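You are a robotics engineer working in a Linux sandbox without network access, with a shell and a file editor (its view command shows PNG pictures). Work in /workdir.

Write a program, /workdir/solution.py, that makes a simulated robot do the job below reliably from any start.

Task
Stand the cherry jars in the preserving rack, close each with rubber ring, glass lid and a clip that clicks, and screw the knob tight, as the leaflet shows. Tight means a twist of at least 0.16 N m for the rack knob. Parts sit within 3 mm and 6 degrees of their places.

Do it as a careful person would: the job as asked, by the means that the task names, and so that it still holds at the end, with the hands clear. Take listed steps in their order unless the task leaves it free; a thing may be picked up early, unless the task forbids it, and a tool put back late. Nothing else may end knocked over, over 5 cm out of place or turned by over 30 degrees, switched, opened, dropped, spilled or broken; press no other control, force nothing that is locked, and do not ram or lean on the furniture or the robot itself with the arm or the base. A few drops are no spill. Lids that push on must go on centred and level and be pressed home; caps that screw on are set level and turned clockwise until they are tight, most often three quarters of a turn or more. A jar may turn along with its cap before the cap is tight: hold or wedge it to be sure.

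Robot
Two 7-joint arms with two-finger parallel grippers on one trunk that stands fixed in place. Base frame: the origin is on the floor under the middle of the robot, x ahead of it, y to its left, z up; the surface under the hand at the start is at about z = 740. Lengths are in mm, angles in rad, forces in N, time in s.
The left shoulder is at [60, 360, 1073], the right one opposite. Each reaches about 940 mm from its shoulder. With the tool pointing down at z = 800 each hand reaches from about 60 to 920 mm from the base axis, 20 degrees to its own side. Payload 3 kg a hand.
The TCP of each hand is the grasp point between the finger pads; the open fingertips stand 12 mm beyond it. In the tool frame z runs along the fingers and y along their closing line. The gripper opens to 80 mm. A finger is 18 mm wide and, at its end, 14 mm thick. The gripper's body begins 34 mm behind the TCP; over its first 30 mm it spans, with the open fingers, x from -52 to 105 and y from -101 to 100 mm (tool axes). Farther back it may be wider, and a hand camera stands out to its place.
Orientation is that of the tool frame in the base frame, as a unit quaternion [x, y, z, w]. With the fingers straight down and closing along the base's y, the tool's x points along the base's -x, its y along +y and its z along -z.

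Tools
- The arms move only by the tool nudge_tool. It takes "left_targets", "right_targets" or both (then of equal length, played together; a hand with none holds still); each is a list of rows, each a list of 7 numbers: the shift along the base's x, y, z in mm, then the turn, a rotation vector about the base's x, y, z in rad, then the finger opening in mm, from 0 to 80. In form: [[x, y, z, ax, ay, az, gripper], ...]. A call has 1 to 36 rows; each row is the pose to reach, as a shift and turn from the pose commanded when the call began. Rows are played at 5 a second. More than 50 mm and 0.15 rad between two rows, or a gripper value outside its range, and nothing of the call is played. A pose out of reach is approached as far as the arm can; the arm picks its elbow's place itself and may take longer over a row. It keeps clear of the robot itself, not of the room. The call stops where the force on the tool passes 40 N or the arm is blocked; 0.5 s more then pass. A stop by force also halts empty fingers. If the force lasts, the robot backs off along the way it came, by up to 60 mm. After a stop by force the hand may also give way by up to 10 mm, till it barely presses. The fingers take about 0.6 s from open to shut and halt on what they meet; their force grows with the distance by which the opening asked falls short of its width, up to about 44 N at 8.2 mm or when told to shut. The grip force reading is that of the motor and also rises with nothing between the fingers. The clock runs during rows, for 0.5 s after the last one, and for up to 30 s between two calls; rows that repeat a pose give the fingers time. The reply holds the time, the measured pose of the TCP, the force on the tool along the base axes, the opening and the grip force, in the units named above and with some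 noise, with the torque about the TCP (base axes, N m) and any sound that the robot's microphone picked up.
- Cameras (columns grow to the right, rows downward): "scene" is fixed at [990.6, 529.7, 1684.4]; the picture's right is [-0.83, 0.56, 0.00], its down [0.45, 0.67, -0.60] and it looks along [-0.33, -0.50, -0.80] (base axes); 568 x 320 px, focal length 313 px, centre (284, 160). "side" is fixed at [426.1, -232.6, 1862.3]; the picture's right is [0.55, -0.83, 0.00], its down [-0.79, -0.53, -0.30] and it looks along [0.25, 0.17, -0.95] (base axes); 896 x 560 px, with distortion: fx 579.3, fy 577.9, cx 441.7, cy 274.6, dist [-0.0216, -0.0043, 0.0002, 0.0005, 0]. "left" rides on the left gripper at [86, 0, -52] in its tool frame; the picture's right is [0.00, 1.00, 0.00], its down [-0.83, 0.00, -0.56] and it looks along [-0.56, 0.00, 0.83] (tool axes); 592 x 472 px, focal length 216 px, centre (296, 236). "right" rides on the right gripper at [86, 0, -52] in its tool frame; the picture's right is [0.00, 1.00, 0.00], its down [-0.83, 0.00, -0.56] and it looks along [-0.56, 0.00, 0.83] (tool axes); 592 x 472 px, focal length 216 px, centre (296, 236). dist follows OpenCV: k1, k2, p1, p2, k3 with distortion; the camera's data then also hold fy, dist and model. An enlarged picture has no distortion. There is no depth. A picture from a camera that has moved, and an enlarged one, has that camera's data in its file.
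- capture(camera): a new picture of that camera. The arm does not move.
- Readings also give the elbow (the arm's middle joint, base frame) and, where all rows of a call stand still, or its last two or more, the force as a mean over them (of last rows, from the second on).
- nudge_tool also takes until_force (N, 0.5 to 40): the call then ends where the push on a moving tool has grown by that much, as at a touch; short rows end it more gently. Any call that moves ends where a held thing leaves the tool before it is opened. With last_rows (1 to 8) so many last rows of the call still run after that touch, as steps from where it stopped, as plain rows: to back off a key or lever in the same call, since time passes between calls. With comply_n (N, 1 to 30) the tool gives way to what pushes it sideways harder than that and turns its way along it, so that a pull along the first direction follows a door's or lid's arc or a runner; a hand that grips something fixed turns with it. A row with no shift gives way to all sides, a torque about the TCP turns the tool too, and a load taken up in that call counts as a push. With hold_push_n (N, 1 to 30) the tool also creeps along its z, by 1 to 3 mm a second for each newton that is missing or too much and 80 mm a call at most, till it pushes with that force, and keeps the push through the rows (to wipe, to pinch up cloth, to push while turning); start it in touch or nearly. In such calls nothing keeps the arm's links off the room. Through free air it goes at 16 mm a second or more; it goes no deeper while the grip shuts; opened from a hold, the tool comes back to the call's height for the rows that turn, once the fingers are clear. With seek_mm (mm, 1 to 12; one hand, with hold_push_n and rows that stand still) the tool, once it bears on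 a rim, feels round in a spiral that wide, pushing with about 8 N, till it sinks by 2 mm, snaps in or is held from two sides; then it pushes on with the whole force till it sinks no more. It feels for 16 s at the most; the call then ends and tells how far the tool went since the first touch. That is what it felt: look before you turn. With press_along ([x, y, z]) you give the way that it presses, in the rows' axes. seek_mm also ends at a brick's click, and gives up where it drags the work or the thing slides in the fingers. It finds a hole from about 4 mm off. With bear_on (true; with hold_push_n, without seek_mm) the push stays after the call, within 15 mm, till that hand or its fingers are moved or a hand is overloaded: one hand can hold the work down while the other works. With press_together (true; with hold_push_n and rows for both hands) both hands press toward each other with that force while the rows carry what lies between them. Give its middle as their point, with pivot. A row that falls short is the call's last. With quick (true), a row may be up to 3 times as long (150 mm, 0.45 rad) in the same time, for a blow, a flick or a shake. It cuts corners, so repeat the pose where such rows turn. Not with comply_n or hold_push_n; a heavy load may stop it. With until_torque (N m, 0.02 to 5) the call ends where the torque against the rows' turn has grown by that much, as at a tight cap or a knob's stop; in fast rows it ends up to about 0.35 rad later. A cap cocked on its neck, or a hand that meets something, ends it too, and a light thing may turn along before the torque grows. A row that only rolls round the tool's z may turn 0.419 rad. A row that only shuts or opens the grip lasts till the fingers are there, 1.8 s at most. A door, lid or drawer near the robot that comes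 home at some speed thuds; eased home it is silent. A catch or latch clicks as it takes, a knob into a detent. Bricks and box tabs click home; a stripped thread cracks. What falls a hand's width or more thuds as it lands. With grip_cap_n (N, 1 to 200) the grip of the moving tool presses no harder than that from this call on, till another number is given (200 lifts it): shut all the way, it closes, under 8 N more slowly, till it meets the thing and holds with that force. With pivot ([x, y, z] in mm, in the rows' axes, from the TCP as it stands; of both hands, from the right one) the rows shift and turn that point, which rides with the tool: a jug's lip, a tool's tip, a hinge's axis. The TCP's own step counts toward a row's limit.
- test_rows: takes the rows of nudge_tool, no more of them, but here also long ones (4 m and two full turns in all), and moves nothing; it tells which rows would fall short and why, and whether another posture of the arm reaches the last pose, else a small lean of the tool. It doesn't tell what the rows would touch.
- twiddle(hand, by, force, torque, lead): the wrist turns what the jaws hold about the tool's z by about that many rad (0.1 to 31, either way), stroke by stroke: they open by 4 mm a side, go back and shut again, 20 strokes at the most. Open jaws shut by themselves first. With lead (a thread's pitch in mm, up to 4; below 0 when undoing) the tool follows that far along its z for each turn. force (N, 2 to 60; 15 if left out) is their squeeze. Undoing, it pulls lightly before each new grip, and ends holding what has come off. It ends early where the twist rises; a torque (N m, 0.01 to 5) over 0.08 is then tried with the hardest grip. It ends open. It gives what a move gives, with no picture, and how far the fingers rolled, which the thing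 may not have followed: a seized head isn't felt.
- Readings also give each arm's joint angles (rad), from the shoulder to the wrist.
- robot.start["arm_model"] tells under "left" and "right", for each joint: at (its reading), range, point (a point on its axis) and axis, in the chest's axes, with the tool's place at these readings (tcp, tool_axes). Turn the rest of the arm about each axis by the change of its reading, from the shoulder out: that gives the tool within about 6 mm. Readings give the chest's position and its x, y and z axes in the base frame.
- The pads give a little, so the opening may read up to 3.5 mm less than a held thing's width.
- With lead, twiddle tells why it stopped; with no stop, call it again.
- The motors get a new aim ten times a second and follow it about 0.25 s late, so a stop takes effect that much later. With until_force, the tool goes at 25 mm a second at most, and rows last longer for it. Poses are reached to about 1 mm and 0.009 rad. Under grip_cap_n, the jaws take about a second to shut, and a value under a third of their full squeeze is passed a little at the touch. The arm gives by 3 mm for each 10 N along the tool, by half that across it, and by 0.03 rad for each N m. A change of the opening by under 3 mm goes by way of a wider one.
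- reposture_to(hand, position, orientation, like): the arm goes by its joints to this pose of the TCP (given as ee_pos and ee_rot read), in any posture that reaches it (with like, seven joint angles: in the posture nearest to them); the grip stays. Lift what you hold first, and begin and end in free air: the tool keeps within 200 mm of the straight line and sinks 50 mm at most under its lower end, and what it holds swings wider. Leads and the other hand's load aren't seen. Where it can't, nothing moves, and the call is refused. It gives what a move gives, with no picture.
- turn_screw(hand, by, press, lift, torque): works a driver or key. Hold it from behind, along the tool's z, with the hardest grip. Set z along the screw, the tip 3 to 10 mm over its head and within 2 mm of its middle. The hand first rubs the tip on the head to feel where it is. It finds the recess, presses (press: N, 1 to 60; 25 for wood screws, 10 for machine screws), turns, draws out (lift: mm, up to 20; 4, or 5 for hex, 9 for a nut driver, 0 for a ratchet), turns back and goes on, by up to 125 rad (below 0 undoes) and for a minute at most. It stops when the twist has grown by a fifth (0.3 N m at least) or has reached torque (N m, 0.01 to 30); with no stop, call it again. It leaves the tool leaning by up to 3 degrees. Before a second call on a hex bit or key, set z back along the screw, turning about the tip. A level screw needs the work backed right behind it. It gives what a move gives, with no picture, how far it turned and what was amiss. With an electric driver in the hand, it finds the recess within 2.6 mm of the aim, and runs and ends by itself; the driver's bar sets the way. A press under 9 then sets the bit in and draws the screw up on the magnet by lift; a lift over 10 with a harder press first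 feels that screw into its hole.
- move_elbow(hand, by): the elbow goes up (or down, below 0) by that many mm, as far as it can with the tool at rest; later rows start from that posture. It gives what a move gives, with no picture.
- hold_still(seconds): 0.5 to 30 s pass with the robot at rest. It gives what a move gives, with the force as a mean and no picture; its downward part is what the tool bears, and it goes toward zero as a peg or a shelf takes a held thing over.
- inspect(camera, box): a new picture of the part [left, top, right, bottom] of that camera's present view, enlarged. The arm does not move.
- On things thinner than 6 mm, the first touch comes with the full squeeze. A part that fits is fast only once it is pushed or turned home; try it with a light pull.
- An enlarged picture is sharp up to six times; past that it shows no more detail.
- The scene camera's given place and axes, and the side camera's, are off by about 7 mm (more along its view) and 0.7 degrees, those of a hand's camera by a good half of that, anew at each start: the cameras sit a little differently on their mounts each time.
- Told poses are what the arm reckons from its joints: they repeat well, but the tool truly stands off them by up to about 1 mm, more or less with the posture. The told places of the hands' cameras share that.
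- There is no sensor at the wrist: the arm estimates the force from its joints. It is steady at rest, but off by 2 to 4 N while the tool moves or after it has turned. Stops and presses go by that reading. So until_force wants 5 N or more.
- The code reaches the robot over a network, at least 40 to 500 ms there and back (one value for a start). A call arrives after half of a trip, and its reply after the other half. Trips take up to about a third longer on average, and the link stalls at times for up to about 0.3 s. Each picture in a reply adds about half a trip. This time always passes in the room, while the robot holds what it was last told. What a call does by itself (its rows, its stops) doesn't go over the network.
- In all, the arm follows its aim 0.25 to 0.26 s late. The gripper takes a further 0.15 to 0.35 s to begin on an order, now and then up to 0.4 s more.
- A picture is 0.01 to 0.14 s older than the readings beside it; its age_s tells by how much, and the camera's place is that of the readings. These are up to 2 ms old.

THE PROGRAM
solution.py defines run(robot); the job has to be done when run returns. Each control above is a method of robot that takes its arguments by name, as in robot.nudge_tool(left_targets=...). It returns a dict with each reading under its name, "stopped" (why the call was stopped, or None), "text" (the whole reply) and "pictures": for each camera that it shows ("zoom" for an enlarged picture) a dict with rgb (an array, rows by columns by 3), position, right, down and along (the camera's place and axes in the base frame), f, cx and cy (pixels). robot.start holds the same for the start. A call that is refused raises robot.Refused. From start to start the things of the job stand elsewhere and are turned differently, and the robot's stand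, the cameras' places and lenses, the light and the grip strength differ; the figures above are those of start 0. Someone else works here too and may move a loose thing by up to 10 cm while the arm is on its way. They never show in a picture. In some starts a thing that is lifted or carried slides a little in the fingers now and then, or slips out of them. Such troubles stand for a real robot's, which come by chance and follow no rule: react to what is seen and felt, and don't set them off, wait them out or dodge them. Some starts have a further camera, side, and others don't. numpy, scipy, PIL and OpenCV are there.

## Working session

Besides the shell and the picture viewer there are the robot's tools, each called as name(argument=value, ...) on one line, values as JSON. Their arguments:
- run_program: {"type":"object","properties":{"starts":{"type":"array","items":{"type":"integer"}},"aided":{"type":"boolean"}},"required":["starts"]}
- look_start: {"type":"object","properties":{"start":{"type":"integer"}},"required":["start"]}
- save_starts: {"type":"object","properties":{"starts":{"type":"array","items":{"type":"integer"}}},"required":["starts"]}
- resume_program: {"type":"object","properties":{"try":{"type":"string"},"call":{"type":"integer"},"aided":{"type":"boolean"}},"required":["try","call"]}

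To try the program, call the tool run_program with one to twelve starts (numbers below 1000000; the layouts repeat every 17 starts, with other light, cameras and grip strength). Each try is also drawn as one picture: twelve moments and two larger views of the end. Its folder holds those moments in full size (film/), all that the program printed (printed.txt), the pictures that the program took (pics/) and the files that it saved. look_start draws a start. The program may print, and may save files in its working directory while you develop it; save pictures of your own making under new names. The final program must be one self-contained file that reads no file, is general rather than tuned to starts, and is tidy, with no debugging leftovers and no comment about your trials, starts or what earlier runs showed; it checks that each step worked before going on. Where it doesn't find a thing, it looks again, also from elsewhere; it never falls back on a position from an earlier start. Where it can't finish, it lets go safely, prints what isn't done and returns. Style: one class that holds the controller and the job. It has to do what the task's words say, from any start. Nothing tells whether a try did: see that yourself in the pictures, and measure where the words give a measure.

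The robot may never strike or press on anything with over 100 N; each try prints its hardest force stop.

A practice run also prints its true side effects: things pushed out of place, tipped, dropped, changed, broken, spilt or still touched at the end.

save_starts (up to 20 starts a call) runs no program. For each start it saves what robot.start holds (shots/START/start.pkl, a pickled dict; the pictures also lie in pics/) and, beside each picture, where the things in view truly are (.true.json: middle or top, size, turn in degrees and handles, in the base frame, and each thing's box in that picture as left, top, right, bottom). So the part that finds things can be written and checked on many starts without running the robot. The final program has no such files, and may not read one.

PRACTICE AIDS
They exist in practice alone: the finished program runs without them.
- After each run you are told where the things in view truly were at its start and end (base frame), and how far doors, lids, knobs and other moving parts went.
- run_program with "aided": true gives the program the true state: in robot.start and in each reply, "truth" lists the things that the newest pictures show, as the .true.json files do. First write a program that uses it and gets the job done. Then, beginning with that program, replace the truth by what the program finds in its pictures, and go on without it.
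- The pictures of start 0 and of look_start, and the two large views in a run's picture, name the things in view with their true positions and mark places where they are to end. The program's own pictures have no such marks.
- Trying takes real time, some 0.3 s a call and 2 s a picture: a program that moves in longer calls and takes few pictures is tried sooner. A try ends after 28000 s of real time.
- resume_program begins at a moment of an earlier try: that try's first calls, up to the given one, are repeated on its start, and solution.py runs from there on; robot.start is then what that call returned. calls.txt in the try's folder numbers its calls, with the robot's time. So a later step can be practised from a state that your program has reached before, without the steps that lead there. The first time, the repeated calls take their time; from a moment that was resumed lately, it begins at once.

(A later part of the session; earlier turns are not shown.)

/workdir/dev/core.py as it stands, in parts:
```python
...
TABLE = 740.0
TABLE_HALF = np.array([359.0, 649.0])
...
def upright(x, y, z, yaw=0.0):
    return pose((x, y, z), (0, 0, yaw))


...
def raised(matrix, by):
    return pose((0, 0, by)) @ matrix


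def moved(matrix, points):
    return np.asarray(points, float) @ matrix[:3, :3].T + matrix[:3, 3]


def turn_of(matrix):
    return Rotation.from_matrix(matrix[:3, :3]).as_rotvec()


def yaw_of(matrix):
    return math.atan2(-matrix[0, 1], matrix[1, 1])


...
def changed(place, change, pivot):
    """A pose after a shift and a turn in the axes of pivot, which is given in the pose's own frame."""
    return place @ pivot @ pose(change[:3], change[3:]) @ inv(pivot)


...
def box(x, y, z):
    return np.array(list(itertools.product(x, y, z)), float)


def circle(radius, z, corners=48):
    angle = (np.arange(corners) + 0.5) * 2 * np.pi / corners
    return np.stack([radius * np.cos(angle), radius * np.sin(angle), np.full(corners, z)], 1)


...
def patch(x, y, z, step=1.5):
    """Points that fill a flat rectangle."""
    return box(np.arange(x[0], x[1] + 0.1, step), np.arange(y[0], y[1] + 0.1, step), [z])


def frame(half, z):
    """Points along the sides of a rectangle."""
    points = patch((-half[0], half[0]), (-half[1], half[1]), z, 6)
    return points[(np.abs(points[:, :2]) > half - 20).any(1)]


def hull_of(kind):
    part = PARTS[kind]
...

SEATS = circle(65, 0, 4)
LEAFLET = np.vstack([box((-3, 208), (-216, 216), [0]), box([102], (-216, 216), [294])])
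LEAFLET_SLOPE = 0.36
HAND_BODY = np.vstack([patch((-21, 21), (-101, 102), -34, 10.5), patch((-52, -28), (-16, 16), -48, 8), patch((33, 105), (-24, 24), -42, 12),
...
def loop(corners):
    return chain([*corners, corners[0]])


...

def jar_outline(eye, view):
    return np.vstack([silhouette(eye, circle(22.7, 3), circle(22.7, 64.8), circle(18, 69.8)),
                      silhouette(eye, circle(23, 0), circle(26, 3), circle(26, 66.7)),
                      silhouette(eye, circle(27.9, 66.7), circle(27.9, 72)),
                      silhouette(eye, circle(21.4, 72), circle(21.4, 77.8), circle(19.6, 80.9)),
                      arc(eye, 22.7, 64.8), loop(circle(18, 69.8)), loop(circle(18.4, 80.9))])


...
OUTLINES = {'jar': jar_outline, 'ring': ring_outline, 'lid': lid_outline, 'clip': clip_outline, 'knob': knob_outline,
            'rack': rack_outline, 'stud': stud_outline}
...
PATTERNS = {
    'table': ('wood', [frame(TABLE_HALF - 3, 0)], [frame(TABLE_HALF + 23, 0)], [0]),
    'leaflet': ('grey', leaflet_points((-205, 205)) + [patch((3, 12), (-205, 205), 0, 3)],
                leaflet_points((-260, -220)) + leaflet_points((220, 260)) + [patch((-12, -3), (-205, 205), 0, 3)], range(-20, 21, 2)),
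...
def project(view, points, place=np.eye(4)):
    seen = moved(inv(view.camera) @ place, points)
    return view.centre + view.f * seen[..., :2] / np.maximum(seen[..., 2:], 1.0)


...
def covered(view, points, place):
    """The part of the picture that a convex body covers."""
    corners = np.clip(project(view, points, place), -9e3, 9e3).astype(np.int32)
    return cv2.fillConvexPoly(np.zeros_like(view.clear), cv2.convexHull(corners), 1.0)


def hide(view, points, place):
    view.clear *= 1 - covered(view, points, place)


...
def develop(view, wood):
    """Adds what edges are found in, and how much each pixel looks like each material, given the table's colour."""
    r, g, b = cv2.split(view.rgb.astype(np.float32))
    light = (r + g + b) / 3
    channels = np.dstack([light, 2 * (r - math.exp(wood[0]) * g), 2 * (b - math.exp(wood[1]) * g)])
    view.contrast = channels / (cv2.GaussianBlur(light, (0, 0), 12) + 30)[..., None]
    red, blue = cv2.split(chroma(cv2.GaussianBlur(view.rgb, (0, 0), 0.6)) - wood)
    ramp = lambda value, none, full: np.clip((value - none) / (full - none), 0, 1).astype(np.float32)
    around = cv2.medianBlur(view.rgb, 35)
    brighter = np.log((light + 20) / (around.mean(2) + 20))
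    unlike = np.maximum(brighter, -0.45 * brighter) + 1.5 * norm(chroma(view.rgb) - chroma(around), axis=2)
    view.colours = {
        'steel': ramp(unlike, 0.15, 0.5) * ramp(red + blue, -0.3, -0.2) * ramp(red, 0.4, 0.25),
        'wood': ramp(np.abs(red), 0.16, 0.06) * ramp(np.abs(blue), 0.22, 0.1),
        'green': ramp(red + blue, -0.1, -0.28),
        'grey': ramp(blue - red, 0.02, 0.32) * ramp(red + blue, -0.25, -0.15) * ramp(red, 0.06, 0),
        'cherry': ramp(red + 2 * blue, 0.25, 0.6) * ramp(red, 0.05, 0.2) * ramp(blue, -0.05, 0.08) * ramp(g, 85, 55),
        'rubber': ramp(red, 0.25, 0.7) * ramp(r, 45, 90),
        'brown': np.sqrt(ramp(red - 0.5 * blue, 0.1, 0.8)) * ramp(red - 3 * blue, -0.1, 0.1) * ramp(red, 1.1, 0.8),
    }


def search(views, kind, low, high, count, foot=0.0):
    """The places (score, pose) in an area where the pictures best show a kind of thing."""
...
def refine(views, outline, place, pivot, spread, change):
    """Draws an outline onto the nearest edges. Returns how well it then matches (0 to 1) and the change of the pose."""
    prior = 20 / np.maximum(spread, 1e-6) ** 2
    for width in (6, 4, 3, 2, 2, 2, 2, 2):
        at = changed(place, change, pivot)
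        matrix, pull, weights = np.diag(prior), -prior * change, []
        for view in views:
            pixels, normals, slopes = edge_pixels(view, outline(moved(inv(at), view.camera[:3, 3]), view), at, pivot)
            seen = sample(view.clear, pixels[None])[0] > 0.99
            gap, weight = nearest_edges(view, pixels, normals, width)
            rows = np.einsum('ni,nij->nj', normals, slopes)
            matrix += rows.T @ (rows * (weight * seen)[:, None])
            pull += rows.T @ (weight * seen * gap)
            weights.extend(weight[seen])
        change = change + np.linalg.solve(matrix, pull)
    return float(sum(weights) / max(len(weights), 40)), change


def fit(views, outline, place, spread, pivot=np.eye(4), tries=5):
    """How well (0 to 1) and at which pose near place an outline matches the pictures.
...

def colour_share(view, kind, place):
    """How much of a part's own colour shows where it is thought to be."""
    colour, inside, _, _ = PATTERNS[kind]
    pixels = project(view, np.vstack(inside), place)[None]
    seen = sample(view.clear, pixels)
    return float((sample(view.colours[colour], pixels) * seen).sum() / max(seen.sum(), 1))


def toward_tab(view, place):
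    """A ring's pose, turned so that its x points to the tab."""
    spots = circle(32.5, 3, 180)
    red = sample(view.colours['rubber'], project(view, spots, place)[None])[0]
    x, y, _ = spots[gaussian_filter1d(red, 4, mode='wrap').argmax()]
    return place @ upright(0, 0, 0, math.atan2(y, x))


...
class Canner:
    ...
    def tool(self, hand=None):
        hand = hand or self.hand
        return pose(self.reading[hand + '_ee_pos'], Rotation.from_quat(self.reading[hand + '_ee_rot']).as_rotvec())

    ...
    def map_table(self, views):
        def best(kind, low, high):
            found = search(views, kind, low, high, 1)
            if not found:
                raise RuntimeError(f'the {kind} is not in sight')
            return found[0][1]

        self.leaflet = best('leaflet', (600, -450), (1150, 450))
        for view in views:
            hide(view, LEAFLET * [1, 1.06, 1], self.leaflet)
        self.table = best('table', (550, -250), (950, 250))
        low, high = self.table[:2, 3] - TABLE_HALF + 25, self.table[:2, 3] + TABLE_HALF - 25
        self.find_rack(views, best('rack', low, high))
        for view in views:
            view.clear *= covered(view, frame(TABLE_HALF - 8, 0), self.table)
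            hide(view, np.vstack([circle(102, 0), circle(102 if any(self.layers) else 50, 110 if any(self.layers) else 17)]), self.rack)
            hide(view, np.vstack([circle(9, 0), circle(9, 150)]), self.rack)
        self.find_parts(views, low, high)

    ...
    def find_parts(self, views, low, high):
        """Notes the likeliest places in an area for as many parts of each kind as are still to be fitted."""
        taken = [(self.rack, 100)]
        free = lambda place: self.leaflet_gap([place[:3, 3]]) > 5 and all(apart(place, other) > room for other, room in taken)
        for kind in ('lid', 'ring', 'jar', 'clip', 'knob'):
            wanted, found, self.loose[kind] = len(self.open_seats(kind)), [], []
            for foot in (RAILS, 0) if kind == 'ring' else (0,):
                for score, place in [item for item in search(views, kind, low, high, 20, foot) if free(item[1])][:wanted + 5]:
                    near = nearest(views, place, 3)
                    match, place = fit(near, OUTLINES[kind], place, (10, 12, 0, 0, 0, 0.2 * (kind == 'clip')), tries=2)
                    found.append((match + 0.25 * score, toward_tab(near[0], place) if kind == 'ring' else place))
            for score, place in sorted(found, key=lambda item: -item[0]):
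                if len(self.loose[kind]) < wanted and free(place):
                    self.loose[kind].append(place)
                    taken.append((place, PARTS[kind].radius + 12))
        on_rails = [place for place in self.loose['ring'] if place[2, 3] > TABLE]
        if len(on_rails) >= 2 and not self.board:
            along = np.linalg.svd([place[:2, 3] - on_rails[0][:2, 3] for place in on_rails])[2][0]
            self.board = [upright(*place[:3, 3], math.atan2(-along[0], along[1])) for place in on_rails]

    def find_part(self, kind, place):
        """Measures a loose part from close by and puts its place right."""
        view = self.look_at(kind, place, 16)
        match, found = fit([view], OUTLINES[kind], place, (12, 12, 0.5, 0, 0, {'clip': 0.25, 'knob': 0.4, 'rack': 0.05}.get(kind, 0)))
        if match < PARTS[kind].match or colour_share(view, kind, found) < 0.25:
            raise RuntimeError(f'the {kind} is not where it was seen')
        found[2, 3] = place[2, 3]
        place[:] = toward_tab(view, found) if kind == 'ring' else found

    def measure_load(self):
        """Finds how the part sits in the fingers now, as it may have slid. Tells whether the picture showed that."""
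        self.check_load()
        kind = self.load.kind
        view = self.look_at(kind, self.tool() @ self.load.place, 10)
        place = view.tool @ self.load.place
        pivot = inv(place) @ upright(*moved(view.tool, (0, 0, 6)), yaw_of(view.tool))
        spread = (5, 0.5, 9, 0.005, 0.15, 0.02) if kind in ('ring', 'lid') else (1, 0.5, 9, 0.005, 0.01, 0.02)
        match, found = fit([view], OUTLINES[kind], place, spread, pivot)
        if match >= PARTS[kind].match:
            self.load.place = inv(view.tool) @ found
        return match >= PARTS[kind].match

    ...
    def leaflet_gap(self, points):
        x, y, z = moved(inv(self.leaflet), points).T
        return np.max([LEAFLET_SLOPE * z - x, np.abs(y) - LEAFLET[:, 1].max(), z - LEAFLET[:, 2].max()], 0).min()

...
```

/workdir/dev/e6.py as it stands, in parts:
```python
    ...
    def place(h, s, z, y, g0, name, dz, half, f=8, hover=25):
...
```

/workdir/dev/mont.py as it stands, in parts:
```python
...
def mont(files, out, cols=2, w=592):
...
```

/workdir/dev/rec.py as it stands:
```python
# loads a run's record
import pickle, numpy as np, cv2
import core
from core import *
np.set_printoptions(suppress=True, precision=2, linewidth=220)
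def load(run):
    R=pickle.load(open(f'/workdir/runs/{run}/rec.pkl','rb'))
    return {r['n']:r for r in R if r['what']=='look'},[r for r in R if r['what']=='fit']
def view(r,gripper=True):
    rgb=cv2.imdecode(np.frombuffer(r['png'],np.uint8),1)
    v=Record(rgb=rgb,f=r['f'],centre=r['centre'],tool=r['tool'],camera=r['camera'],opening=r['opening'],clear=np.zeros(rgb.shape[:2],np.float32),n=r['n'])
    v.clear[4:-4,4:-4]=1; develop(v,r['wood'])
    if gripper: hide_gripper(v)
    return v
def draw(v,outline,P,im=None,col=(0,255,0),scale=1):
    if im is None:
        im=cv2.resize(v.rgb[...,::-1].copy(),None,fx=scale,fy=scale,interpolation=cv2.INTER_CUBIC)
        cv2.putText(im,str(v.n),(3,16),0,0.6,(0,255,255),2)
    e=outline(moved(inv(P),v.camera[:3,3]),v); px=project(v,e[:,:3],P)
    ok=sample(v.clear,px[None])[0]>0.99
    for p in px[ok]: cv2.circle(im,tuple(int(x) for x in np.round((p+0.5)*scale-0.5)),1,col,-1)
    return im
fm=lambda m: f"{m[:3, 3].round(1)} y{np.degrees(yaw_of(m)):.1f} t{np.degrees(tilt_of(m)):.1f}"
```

View /workdir/dev/m.png

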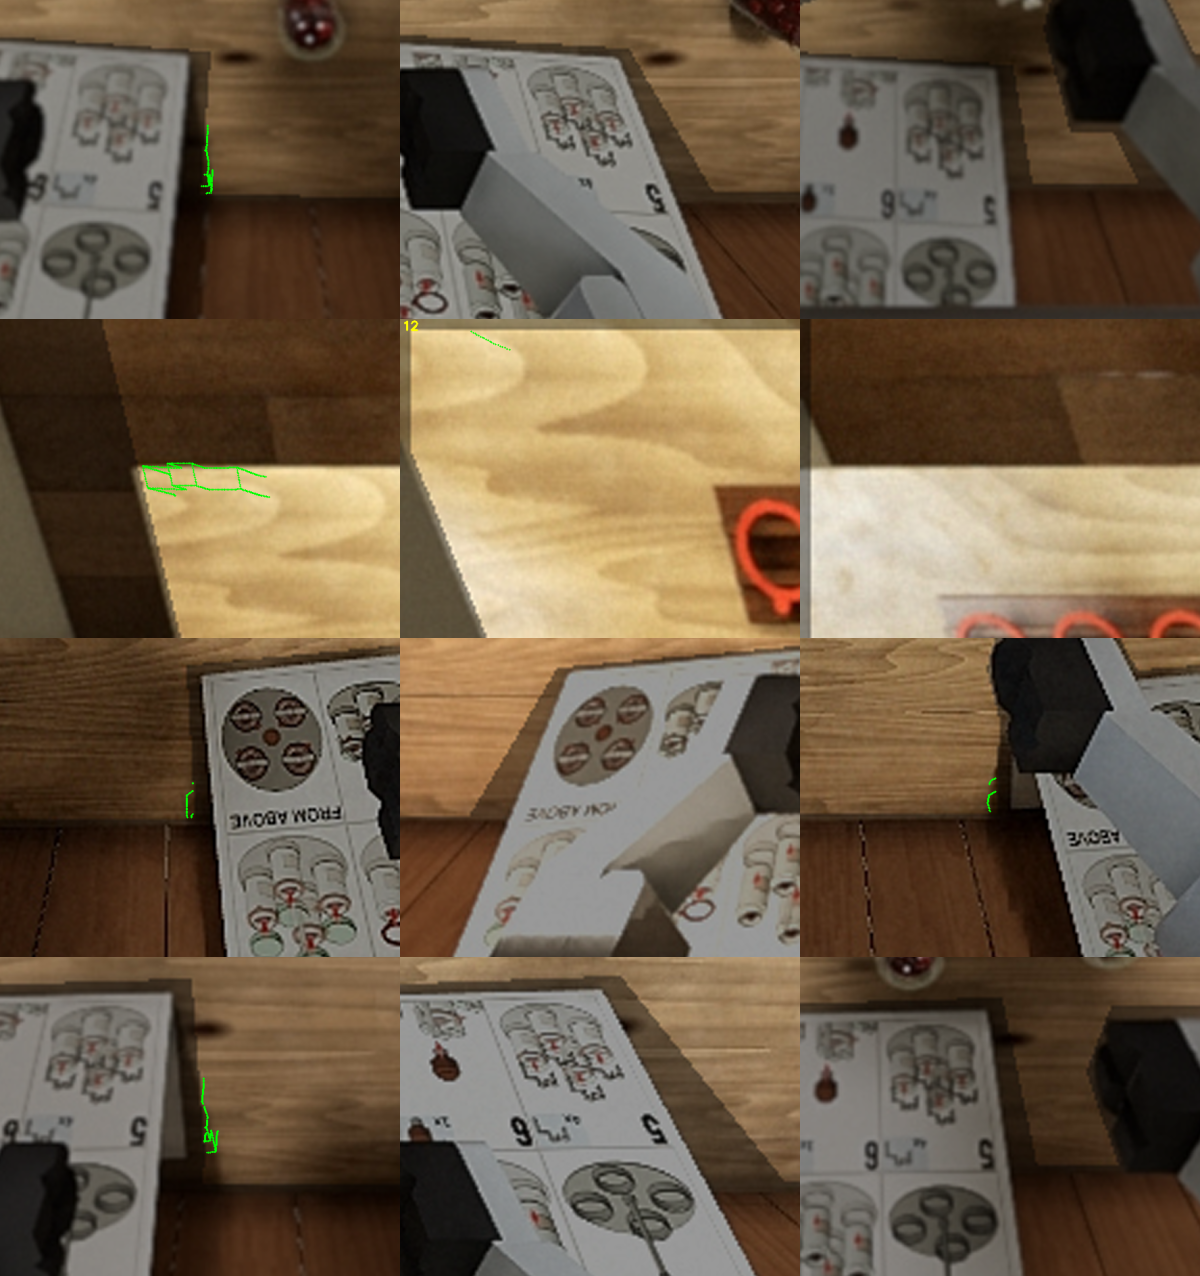

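```bash
cd /workdir/dev; cat > sv6.py <<'EOF'
from rec import *; import glob,time,sys
def table_outline(eye,view):
    return loop(box((-359,359),(-649,649),[0])[[0,1,3,2]])[::6]
for p in sorted(glob.glob('surveys/*_[01].pkl'))[int(sys.argv[1])::2]:
    S=pickle.load(open(p,'rb')); views=[view(r) for r in S['looks']]
    lf=search(views,'leaflet',(600,-450),(1150,450),1)[0]
    for v in views: hide(v,LEAFLET*[1,1.06,1],lf[1])
    t0=time.time(); s,T=search(views,'table',(550,-250),(950,250),1)[0]; t1=time.time()
    q,P=fit(views,table_outline,upright(780,0,TABLE),(200,200,0,0,0,0))
    print(p[8:-4].ljust(9),'leaflet %.2f'%lf[0],fm(lf[1]),'colour %.2f'%s,T[:2,3],'edges %.2f'%q,P[:2,3].round(),'%.1f %.1f'%(t1-t0,time.time()-t1),flush=True)
EOF
export OMP_NUM_THREADS=1; (python3 sv6.py 0 > o1.txt & python3 sv6.py 1 > o2.txt; wait); cat o1.txt o2.txt | sort
```

```text
010_3_0   leaflet 0.85 [816. -84. 740.] y4.0 t0.0 colour 0.42 [682.   2.] edges 0.66 [686.  -1.] 0.1 2.1
010_3_1   leaflet 0.83 [816. -84. 740.] y4.0 t0.0 colour 0.51 [682.   2.] edges 0.67 [686.  -1.] 0.1 2.1
011_11_0  leaflet 0.90 [ 858. -162.  740.] y2.0 t0.0 colour 0.44 [730. -46.] edges 0.75 [736. -50.] 0.1 2.1
011_11_1  leaflet 0.90 [ 858. -156.  740.] y2.0 t0.0 colour 0.45 [730. -46.] edges 0.75 [736. -50.] 0.1 2.0
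011_13_0  leaflet 0.87 [906. 120. 740.] y2.0 t0.0 colour 0.47 [784.   2.] edges 0.67 [786.  -1.] 0.1 2.2
011_13_1  leaflet 0.87 [906. 120. 740.] y2.0 t0.0 colour 0.42 [784.   2.] edges 0.67 [786.  -0.] 0.1 2.2
011_14_0  leaflet 0.90 [738. -12. 740.] y-4.0 t0.0 colour 0.42 [586.  -4.] edges 0.70 [639.  -2.] 0.1 2.1
011_14_1  leaflet 0.93 [738. -12. 740.] y-4.0 t0.0 colour 0.41 [634.  -4.] edges 0.68 [638.  -2.] 0.1 2.0
011_16_0  leaflet 0.81 [924. -54. 740.] y2.0 t0.0 colour 0.26 [592. -52.] edges 0.49 [788. -52.] 0.1 2.0
011_16_1  leaflet 0.80 [924. -54. 740.] y2.0 t0.0 colour 0.41 [556. -52.] edges 0.48 [787. -52.] 0.1 2.1
011_17_0  leaflet 0.84 [960.  12. 740.] y6.0 t0.0 colour 0.36 [838.   2.] edges 0.67 [838.  -1.] 0.1 2.0
011_17_1  leaflet 0.84 [960.   6. 740.] y6.0 t0.0 colour 0.46 [838.   2.] edges 0.66 [837.  -1.] 0.1 2.0
011_1_0   leaflet 0.85 [972. -24. 740.] y-4.0 t0.0 colour 0.38 [832. -46.] edges 0.58 [836. -49.] 0.1 2.0
011_1_1   leaflet 0.85 [972. -18. 740.] y-4.0 t0.0 colour 0.49 [838. -46.] edges 0.56 [836. -49.] 0.1 2.0
011_2_0   leaflet 0.81 [ 816. -120.  740.] y2.0 t0.0 colour 0.51 [ 682. -100.] edges 0.63 [ 687. -101.] 0.1 2.0
011_2_1   leaflet 0.83 [ 816. -120.  740.] y2.0 t0.0 colour 0.52 [ 682. -100.] edges 0.65 [ 687. -101.] 0.1 2.0
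011_9_0   leaflet 0.85 [ 912. -192.  740.] y6.0 t0.0 colour 0.50 [ 784. -100.] edges 0.64 [784. -99.] 0.1 2.0
011_9_1   leaflet 0.87 [ 912. -192.  740.] y6.0 t0.0 colour 0.51 [ 778. -100.] edges 0.66 [784. -99.] 0.1 2.0
012_34_0  leaflet 0.85 [960.   6. 740.] y6.0 t0.0 colour 0.46 [838.   2.] edges 0.53 [836.  -2.] 0.1 2.0
012_34_1  leaflet 0.88 [954.  12. 740.] y6.0 t0.0 colour 0.49 [832.   2.] edges 0.53 [835.   0.] 0.1 2.0
012_35_0  leaflet 0.88 [972. -24. 740.] y-4.0 t0.0 colour 0.39 [838. -52.] edges 0.64 [836. -51.] 0.1 2.0
012_35_1  leaflet 0.89 [972. -24. 740.] y-4.0 t0.0 colour 0.48 [832. -46.] edges 0.64 [835. -51.] 0.1 2.0
012_36_0  leaflet 0.88 [ 816. -114.  740.] y2.0 t0.0 colour 0.49 [ 682. -100.] edges 0.71 [687. -99.] 0.1 2.1
012_36_1  leaflet 0.89 [ 816. -114.  740.] y2.0 t0.0 colour 0.51 [ 682. -100.] edges 0.71 [687. -99.] 0.1 2.1
012_37_0  leaflet 0.91 [816. -84. 740.] y4.0 t0.0 colour 0.40 [586.   2.] edges 0.56 [687.  -2.] 0.1 2.1
012_37_1  leaflet 0.90 [816. -84. 740.] y4.0 t0.0 colour 0.42 [682.   2.] edges 0.56 [686.  -2.] 0.1 2.2
012_38_0  leaflet 0.89 [852. -72. 740.] y2.0 t0.0 colour 0.31 [ 592. -100.] edges 0.67 [737. -99.] 0.1 2.1
012_38_1  leaflet 0.91 [852. -72. 740.] y2.0 t0.0 colour 0.35 [ 730. -100.] edges 0.69 [737. -99.] 0.1 2.0
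012_39_0  leaflet 0.88 [774. -12. 740.] y2.0 t0.0 colour 0.30 [634.   2.] edges 0.65 [639.   1.] 0.1 2.0
012_39_1  leaflet 0.90 [774. -12. 740.] y2.0 t0.0 colour 0.32 [556.   8.] edges 0.64 [639.   2.] 0.1 1.9
012_40_0  leaflet 0.84 [ 846. -180.  740.] y6.0 t0.0 colour 0.40 [ 724. -100.] edges 0.70 [ 735. -101.] 0.1 2.1
012_40_1  leaflet 0.88 [ 840. -168.  740.] y4.0 t0.0 colour 0.35 [ 730. -100.] edges 0.69 [ 734. -101.] 0.1 2.0
012_41_0  leaflet 0.88 [852. -54. 740.] y2.0 t0.0 colour 0.42 [730. -94.] edges 0.67 [736. -96.] 0.1 2.1
012_42_0  leaflet 0.77 [816. -78. 740.] y-6.0 t0.0 colour 0.48 [ 682. -148.] edges 0.62 [ 687. -150.] 0.1 2.1
012_42_1  leaflet 0.87 [816. -84. 740.] y-4.0 t0.0 colour 0.61 [ 682. -148.] edges 0.65 [ 687. -150.] 0.1 2.0
012_43_0  leaflet 0.82 [ 912. -186.  740.] y6.0 t0.0 colour 0.38 [586. -94.] edges 0.60 [786. -98.] 0.1 2.0
012_43_1  leaflet 0.86 [ 912. -180.  740.] y6.0 t0.0 colour 0.50 [784. -94.] edges 0.60 [786. -97.] 0.1 2.0
012_44_0  leaflet 0.80 [ 870. -240.  740.] y2.0 t0.0 colour 0.47 [ 730. -148.] edges 0.62 [ 734. -148.] 0.1 2.1
012_44_1  leaflet 0.84 [ 864. -240.  740.] y2.0 t0.0 colour 0.40 [ 730. -148.] edges 0.62 [ 734. -147.] 0.1 2.0
012_46_0  leaflet 0.86 [852.  72. 740.] y-4.0 t0.0 colour 0.48 [730.  56.] edges 0.64 [737.  53.] 0.1 2.0
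012_46_1  leaflet 0.89 [852.  66. 740.] y-4.0 t0.0 colour 0.52 [736.  56.] edges 0.62 [738.  54.] 0.1 1.9
```

```bash
cd /workdir/dev; python3 - <<'EOF'
h=open('head.py').read(); j=open('job.py').read()
def rep(s,a,b):
    assert s.count(a)==1,(s.count(a),a); return s.replace(a,b)
h=rep(h,'''def frame(half, z):
    """Points along the sides of a rectangle."""
    points = patch((-half[0], half[0]), (-half[1], half[1]), z, 6)
    return points[(np.abs(points[:, :2]) > half - 20).any(1)]


''','')
h=rep(h,"""    'table': ('wood', [frame(TABLE_HALF - 3, 0)], [frame(TABLE_HALF + 23, 0)], [0]),
""","")
h=rep(h,"""        'wood': ramp(np.abs(red), 0.16, 0.06) * ramp(np.abs(blue), 0.22, 0.1),
""","")
h=rep(h,"""SEATS = circle(65, 0, 4)
""","""SEATS = circle(65, 0, 4)
TABLE_TOP = box(*zip(-TABLE_HALF, TABLE_HALF), [0])[[0, 1, 3, 2]]
""")
h=rep(h,"""def jar_outline(eye, view):""","""def table_outline(eye, view):
    return loop(TABLE_TOP)[::6]


def jar_outline(eye, view):""")
h=rep(h,"max(len(weights), 40))","max(len(weights), 45 * len(views)))")
i=h.index('def colour_share'); k=h.index('def toward_tab'); h=h[:i]+h[k:]
j=rep(j,"""        self.table = best('table', (550, -250), (950, 250))
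""","""        self.table = fit(views, table_outline, upright(760, 0, TABLE), (220, 220, 0, 0, 0, 0))[1]
""")
j=rep(j,"covered(view, frame(TABLE_HALF - 8, 0), self.table)","covered(view, 0.98 * TABLE_TOP, self.table)")
j=rep(j,"self.leaflet_gap([place[:3, 3]]) > 5 and","self.leaflet_gap([place[:3, 3]]) > 20 and")
j=rep(j," or colour_share(view, kind, found) < 0.25:",":")
open('head.py','w').write(h); open('job.py','w').write(j)
EOF
cat head.py job.py > core.py
cat > fz.py <<'EOF'
# the close-up fits with a free height
from rec import *; import sys, glob, os, time, collections
S=collections.defaultdict(list); what=sys.argv[1]
for run in sorted(os.path.basename(q) for a in sys.argv[2:] for q in glob.glob(f'/workdir/runs/{a}_start*')):
    L,F=load(run); cnt=collections.Counter(); row=''
    for f in F:
        st=f['stack'][-1]; n=f['n'][0]; kind=f['outline'][:-8]
        if st!=what: continue
        cnt[kind]+=1
        if cnt[kind]>4: continue
        v=view(L[n]); out=getattr(core,f['outline']); t=time.time()
        if st=='find_seat': l=L[n]['load']; hide(v,hull_of(l[0])*[1.05,1.05,1],v.tool@l[1])
        sp=list(f['spread']); sp[2]=3
        q,P=fit([v],out,f['place'],sp); d=P[:3,3]-f['found'][:3,3]; dz=P[2,3]-f['place'][2,3]
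        if q>0.4: S[kind].append((q,dz,norm(d[:2]),time.time()-t))
        row+=f" {L[n]['hand'][0]}{kind[0]}{dz:+.1f}"+('' if q>0.45 else f'(q{q:.2f})')
    print(run[9:],row,flush=True)
for k,a in S.items():
    a=np.array(a); print(what,k,len(a),'q',np.sort(a[:,0])[:3],'mean',a.mean(0),'sd',a.std(0),'max xy',a[:,2].max())
EOF
export OMP_NUM_THREADS=1; (python3 fz.py pick 012 > o1.txt & python3 fz.py find_seat 012 > o2.txt; wait); cat o1.txt o2.txt
```

```text
34  lc+0.1 lj+0.9(q0.22) lj+0.1 lj+0.3 lj+0.0 lr-0.1 rr+0.4 rr-0.3 rr+0.6 rl-0.0 rl+0.3 rl+0.2 rl-0.1 lc+0.2 lc+0.1 lc-0.2 rk-0.0
35  rr-0.5 rj-0.2 lj-0.3 lj-0.4 rj-0.2 rr-0.1 rr-0.0 rr+0.1 rr-0.1 rl+0.2 rl+0.1 rl+0.1 rl+0.3 rc-0.1 lc-0.4 lc-0.6 rc-0.1 rk+0.0
36  rc-1.1 rj-0.8 lj+0.0 lj-0.4 lj-0.1 rr-0.4 rr-0.4 lr+0.3 lr-0.0 rl-0.6 rl-0.5 rl-0.6 rl-0.6 lc-0.1 lc-0.2 lc-0.0 rk-0.7
37  lj+1.4(q0.23) lj+0.1 lj+0.2 lj-0.2 rr+0.1 rr+0.4 rr+0.4 rr+0.4 rl+0.6 rl+0.2 rl+0.0 rl+0.4 lc-0.1 lc+0.1 lc-0.2 lc+0.1 lk+0.1 rk+0.1
38  lj-0.7 lj-0.6 lj-0.7 lj-0.6 rr-0.2 rr-0.1 rr-0.2 rr-0.2 rl-0.5 rl-0.5 rl-0.6 rl-0.7 lc-0.6 lc-0.6 lc-0.7 lc-0.5 rk-0.7
39  lj+0.7 lj+0.4 lj+0.1 lj-0.4 rr-0.3 lr-0.9 lr-0.5 rr+0.1 rl-0.2 rl-0.1 rl-0.3 rl-0.3 lc-0.4 lc-0.4 lc-0.8 lc-0.5 rk-0.6
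40  rj-0.2 rj-0.2 lj-0.0 lj-0.0 rr+0.2 rr+0.3 rr+0.0 rr+0.2 rl-0.0 rl-0.2 rl-0.2 rl-0.3 rc+0.1(q0.15) rc-0.1 rc-0.1 rc-0.4
41  rc+0.2 lj-0.4 lj-0.2 lj-0.4 lj-0.2 rr+0.2 rr+0.6 rr+0.4 rr+0.2 rl+0.5 rl+0.5 rl+0.5 rl+0.5 lc+0.2 lc-0.1 lc-0.2 rk+0.2
42  lj+0.4 rj+1.3 rj+1.1 rj+1.5 rr+1.4 rr+1.0 rr+0.7 rr+1.1 rl-3.4 rl-2.2 rl-3.9 rl-3.6
43  rl-0.3 rj-0.6 lj-0.1 lj-0.4 lj-0.4 rr-0.1 rr+0.0 rr+0.0 rr+0.1 rl-0.0 rl-0.1 rl-0.1 rc-0.2 lc-0.0 lc-0.2 lc-0.2 rk-0.5 rk-0.7
44  rj+0.3 rj+0.1 rj+0.2 rj+0.4 rr+0.1 rr+0.1 rr-0.0 rr+0.0 rl+0.1 rl+0.5 rl+0.4 rl+0.1 rc+0.1 lc-0.4 lc+0.1 lc-0.6 rk+0.2
46  lj-0.5 lj-0.6 lj-0.7 lj-0.7 rr-0.3 rr+0.0 rr-0.1 lr-0.2
pick clip 39 q [0.56 0.58 0.58] mean [ 0.63 -0.23  0.11  0.93] sd [0.03 0.3  0.12 0.07] max xy 0.5041289935603805
pick jar 46 q [0.51 0.51 0.51] mean [ 0.55 -0.08  0.05  0.9 ] sd [0.02 0.5  0.05 0.05] max xy 0.26132391677196565
pick ring 48 q [0.72 0.72 0.73] mean [0.81 0.11 0.03 0.45] sd [0.04 0.41 0.04 0.03] max xy 0.18943663191435078
pick lid 44 q [0.73 0.73 0.74] mean [ 0.82 -0.32  0.34  0.35] sd [0.04 1.01 1.21 0.03] max xy 6.0528358187063525
pick knob 11 q [0.56 0.56 0.56] mean [ 0.59 -0.22  0.14  1.46] sd [0.03 0.38 0.1  0.08] max xy 0.2777998110246227
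pick rack 1 q [0.67] mean [ 0.67 -0.55  0.23  1.23] sd [0. 0. 0. 0.] max xy 0.22971380581885167
34  lr-1.1 lr-0.5 lr-0.7 lr-0.4 rj+0.2 rj+0.4 rj+0.2 lj+0.1 rr+0.7 rr+0.6 rr+0.8 lr+0.8 ll+0.6 ll+0.6 ll+0.3 rl+0.2 rs-2.5
35  rr-0.9 lr-0.6 rr-2.2 rr-0.8 rj-0.1 rj+0.2 rj+0.1 lj-0.2 rr+0.3 rr+0.5 rr+0.2 rr+0.4 rl+0.4 ll-0.2 rl+0.5 rl+0.2 rs-2.2
36  rr-1.3 lr-0.9 lr-0.6 lr-0.8 rj-0.5 lj+0.2 lj+0.1 rj-0.4 rr+0.2 rr-0.3 rr+0.0 rr-0.1 ll+0.4 ll+0.3 ll+0.2 ll+0.2 rs-2.9
37  lr-0.0 lr-1.1 lr+0.3 lr+0.2 rj+0.2 rj-0.1 rj+0.2 lj+0.1 rr+0.7 rr+0.8 rr+0.7 rr+0.4 ll+0.6 ll+0.4 ll+0.7 ll+0.4 rs-2.3
38  lr-1.6 lr-0.3 lr-0.8 lr-2.3 rj-0.4 rj-0.4 rj-0.6 lj-0.7 rr-0.2 rr-0.3 rr-0.3 rr-0.1 ll-0.3 ll-0.4 ll-0.4 ll-0.5 rs-2.9
39  lr+0.0 lr-0.0 lr-1.0 lr-1.5 rj-0.3 rj-0.0 rj-0.1 rj+0.0 rr+0.3 rr+0.3 rr+0.4 rr+0.4 ll-0.8 ll-0.4 ll-0.4 ll-0.2 rs-2.2
40  rr-1.2 rr-0.1 lr-0.5 lr-1.0 rj-0.2 rj-0.1 rj-0.1 lj+0.4 rr-2.0(q0.40) rr-0.7(q0.42) rr+0.3 rr+0.3 rl-0.5 rl-0.2 rl-0.1 ll+0.2
41  lr-1.0 lr-1.6 lr-0.9 lr-0.5 rj+0.5 rj+0.4 rj+0.4 rj+0.4 rr+0.8 rr+0.7 rr+0.7 rr-2.9(q0.42) ll+0.0 ll+0.2 ll+0.1 ll-0.0 rs-0.1
42  lr-0.5 rr-1.0 rr-0.1 rr+0.1 rj+0.8 rj+0.7 rj+0.2 rj+0.7 rr-2.4
43  rr-0.4 lr-1.6 lr-0.6 lr-1.0 rj-0.5 rj-0.4 rj-0.4 rj-0.2 rr+0.1 rr+0.4 rr+0.1 rr+0.2 rl+0.2 ll+0.1 ll-0.0 ll-0.1 rs-2.6
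44  rr-0.4 rr-0.7 rr-0.7 rr-1.0 rj+0.3 rj+0.3 rj+0.2 rj+0.2 rr+0.6 rr+0.7 rr+0.5 rr+0.2 rl+0.2 ll+0.3 ll+0.2 rl+0.1 rs-1.8
46  lr-2.9 lr-1.5 lr-0.6 lr-0.9 rj-0.4 rj-0.4 rj-0.2 lj-0.3
find_seat rack 48 q [0.47 0.48 0.49] mean [ 0.56 -0.82  0.23  1.46] sd [0.04 0.63 0.24 0.09] max xy 1.1484753671517887
find_seat jar 48 q [0.48 0.49 0.5 ] mean [0.54 0.01 0.05 0.89] sd [0.03 0.35 0.04 0.06] max xy 0.17081023173347198
find_seat ring 40 q [0.42 0.42 0.77] mean [0.81 0.17 0.13 0.43] sd [0.09 0.75 0.36 0.03] max xy 2.207835009975417
find_seat lid 40 q [0.67 0.68 0.69] mean [0.77 0.08 0.05 0.33] sd [0.06 0.35 0.03 0.02] max xy 0.14285563588051786
find_seat stud 9 q [0.47 0.53 0.54] mean [ 0.54 -2.17  1.64  0.4 ] sd [0.03 0.81 0.7  0.02] max xy 2.3775085387382378
```

```bash
cd /workdir/dev; cat > fh.py <<'EOF'
# held ring and lid fits with freedom to roll
from rec import *; import sys, glob, os, time, collections
rng=np.random.default_rng(0); S=collections.defaultdict(list); kind=sys.argv[1]
V={'a':((4,0.5,8,0.09,0.15,0.02),6),'b':((3,0.5,6,0.08,0.12,0.02),6),'c':((3,0.5,8,0.06,0.1,0),8)}
for run in sorted(os.path.basename(q) for a in sys.argv[2:] for q in glob.glob(f'/workdir/runs/{a}_start*')):
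    L,F=load(run); F=[f for f in F if f['stack'][-1]=='measure_load' and f['outline']==kind+'_outline']
    F=sorted(F,key=lambda f:f['q']); F=F[:2]+F[-1:]
    for f in F:
        n=f['n'][0]; v=view(L[n]); P=f['place']; pv=inv(P)@upright(*moved(v.tool,(0,0,6)),yaw_of(v.tool)); out=OUTLINES[kind]; R={}
        for k,(sp,tr) in V.items():
            t=time.time(); q,P0=fit([v],out,P,sp,pv,tr); R[k]=[q,P0,time.time()-t]
        qb,Pb,_=max(R.values(),key=lambda r:r[0])
        Pp=changed(P,np.array([0,0,rng.uniform(3,6),0,0,0]),pv)
        for k,(sp,tr) in V.items():
            q,P1=fit([v],out,Pp,sp,pv,tr); S[k].append((R[k][0],q,norm(R[k][1][:3,3]-Pb[:3,3]),norm(P1[:3,3]-Pb[:3,3]),R[k][2]))
        if qb<0.7 or any(S[k][-1][2]>1 or S[k][-1][3]>1 for k in V): print(run,n,'q %.2f'%qb,{k:np.round(S[k][-1][:4],2) for k in V},np.degrees(turn_of(inv(P@pv)@Pb@pv)))
for k,a in S.items():
    a=np.array(a); print(kind,k,len(a),'q',np.sort(a[:,0])[:4],'slid q',np.sort(a[:,1])[:4],'bad',(a[:,2]>1).sum(),(a[:,3]>1).sum(),'t %.1f'%a[:,4].mean())
EOF
export OMP_NUM_THREADS=1; (python3 fh.py ring 012 > o1.txt & python3 fh.py lid 012 > o2.txt; wait); cat o1.txt o2.txt | cut -c1-220; grep -h "stud_outline" ../runs/01[12]*/log.txt | cut -c1-120
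```

```text
ring a 36 q [0.72 0.74 0.74 0.75] slid q [0.72 0.74 0.74 0.75] bad 0 0 t 1.7
ring b 36 q [0.72 0.74 0.74 0.75] slid q [0.72 0.74 0.74 0.75] bad 0 0 t 1.7
ring c 36 q [0.72 0.74 0.74 0.74] slid q [0.72 0.74 0.74 0.74] bad 0 0 t 0.7
lid a 32 q [0.77 0.77 0.78 0.78] slid q [0.77 0.77 0.78 0.78] bad 0 0 t 1.5
lid b 32 q [0.77 0.77 0.78 0.78] slid q [0.77 0.77 0.78 0.78] bad 0 0 t 1.6
lid c 32 q [0.77 0.77 0.78 0.78] slid q [0.77 0.77 0.78 0.78] bad 0 0 t 1.8
  fit find_seat stud_outline [406] q0.45 [532.8  24.5 739.7] y14.8 t0.0 d [-0.04  1.95 -0.34] [-0.  0.  0.]
  fit find_seat stud_outline [437] q0.47 [668.2 -50.4 739.5] y0.2 t0.0 d [ 1.42  0.5  -0.51] [ 0. -0. -0.]
  fit find_seat stud_outline [398] q0.52 [449.1 -80.  739.5] y-12.7 t0.0 d [-0.14  1.06 -0.48] [ 0. -0.  0.]
  fit find_seat stud_outline [444] q0.47 [697.   10.7 739.9] y-1.5 t0.0 d [-1.06 -1.5  -0.12] [ 0. -0. -0.]
  fit find_seat stud_outline [487] q0.53 [ 743.2 -105.4  739.9] y23.6 t0.0 d [ 0.5   0.54 -0.09] [-0. -0.  0.]
  fit find_seat stud_outline [394] q0.49 [449.2 -80.6 739.9] y-12.4 t0.0 d [ 1.21 -1.21 -0.14] [0. 0. 0.]
  fit find_seat stud_outline [367] q0.48 [581.7   2.5 739.9] y-4.4 t0.0 d [ 0.81 -0.04 -0.1 ] [ 0. -0.  0.]
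  fit find_seat stud_outline [396] q0.48 [592.5 -77.2 739.9] y-4.4 t0.0 d [-1.93  1.48 -0.08] [ 0. -0. -0.]
  fit find_seat stud_outline [448] q0.51 [521.8   3.8 739.9] y7.0 t0.0 d [-1.59  0.58 -0.13] [ 0. -0.  0.]
  fit find_seat stud_outline [376] q0.53 [ 606.4 -100.3  740. ] y-0.4 t0.0 d [ 0.29 -1.21 -0.02] [-0. -0. -0.]
  fit find_seat stud_outline [427] q0.48 [680.9 -92.  740. ] y-0.7 t0.0 d [-0.44 -0.87 -0.04] [-0. -0.  0.]
  fit find_seat stud_outline [394] q0.51 [ 618.  -150.2  739.8] y0.2 t0.0 d [ 0.51 -1.04 -0.16] [ 0. -0.  0.]
```

```bash
cd /workdir/dev; cat > fs.py <<'EOF'
from rec import *; import sys, glob, os; from mont import mont
ims=[]
for run in sorted(os.path.basename(q) for a in sys.argv[1:] for q in glob.glob(f'/workdir/runs/{a}_start*')):
    L,F=load(run)
    for f in F:
        if f['outline']!='stud_outline': continue
        n=f['n'][0]; v=view(L[n]); l=L[n]['load']; hide(v,hull_of(l[0])*[1.05,1.05,1],v.tool@l[1]); P=f['place']; row=run
        for z,sz in ((0,0),(0,3),(-2,0)):
            q,Q=fit([v],stud_outline,raised(P,z),(9,9,sz,0,0,0)); row+=f' | q{q:.2f} {v.tool[:3,:3].T@(Q[:3,3]-P[:3,3])}'
            if sz==0 and z==0 and len(ims)<4:
                c=(project(v,[0,0,136],Q)).astype(int); x,y=np.clip(c-[100,90],0,None); ims+=[draw(v,stud_outline,Q,scale=3)[3*y:3*y+540,3*x:3*x+600]]
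        print(row)
mont(ims,'m.png',2,600)
EOF
python3 fs.py 012
```

```text
012_start34 | q0.46 [ 1.15 -1.5   0.  ] | q0.54 [-0.84 -1.55  2.54] | q0.52 [-0.45 -1.54  2.  ]
012_start35 | q0.53 [-0.41  0.53  0.  ] | q0.57 [-2.3   0.63  2.22] | q0.56 [-2.12  0.62  2.  ]
012_start36 | q0.48 [ 1.32 -1.21  0.  ] | q0.55 [-1.08 -1.2   2.89] | q0.54 [-0.25 -1.2   2.  ]
012_start37 | q0.49 [-0.75 -0.04  0.  ] | q0.54 [-2.11 -0.03  2.3 ] | q0.53 [-1.88 -0.03  2.  ]
012_start38 | q0.48 [1.98 1.48 0.  ] | q0.54 [-0.45  1.47  2.87] | q0.51 [0.25 1.48 2.01]
012_start39 | q0.50 [ 1.72  0.58 -0.  ] | q0.54 [-0.1   0.54  2.17] | q0.54 [0.04 0.54 2.  ]
012_start41 | q0.54 [-0.27 -1.21  0.  ] | q0.53 [-0.3  -1.21  0.08] | q0.53 [-1.99 -1.23  2.01]
012_start43 | q0.48 [ 0.49 -0.87 -0.01] | q0.47 [-1.76 -0.87  2.65] | q0.47 [-1.13 -0.88  2.01]
012_start44 | q0.50 [-0.41 -1.04  0.  ] | q0.58 [-1.7  -1.04  1.8 ] | q0.58 [-1.84 -1.04  1.99]
```

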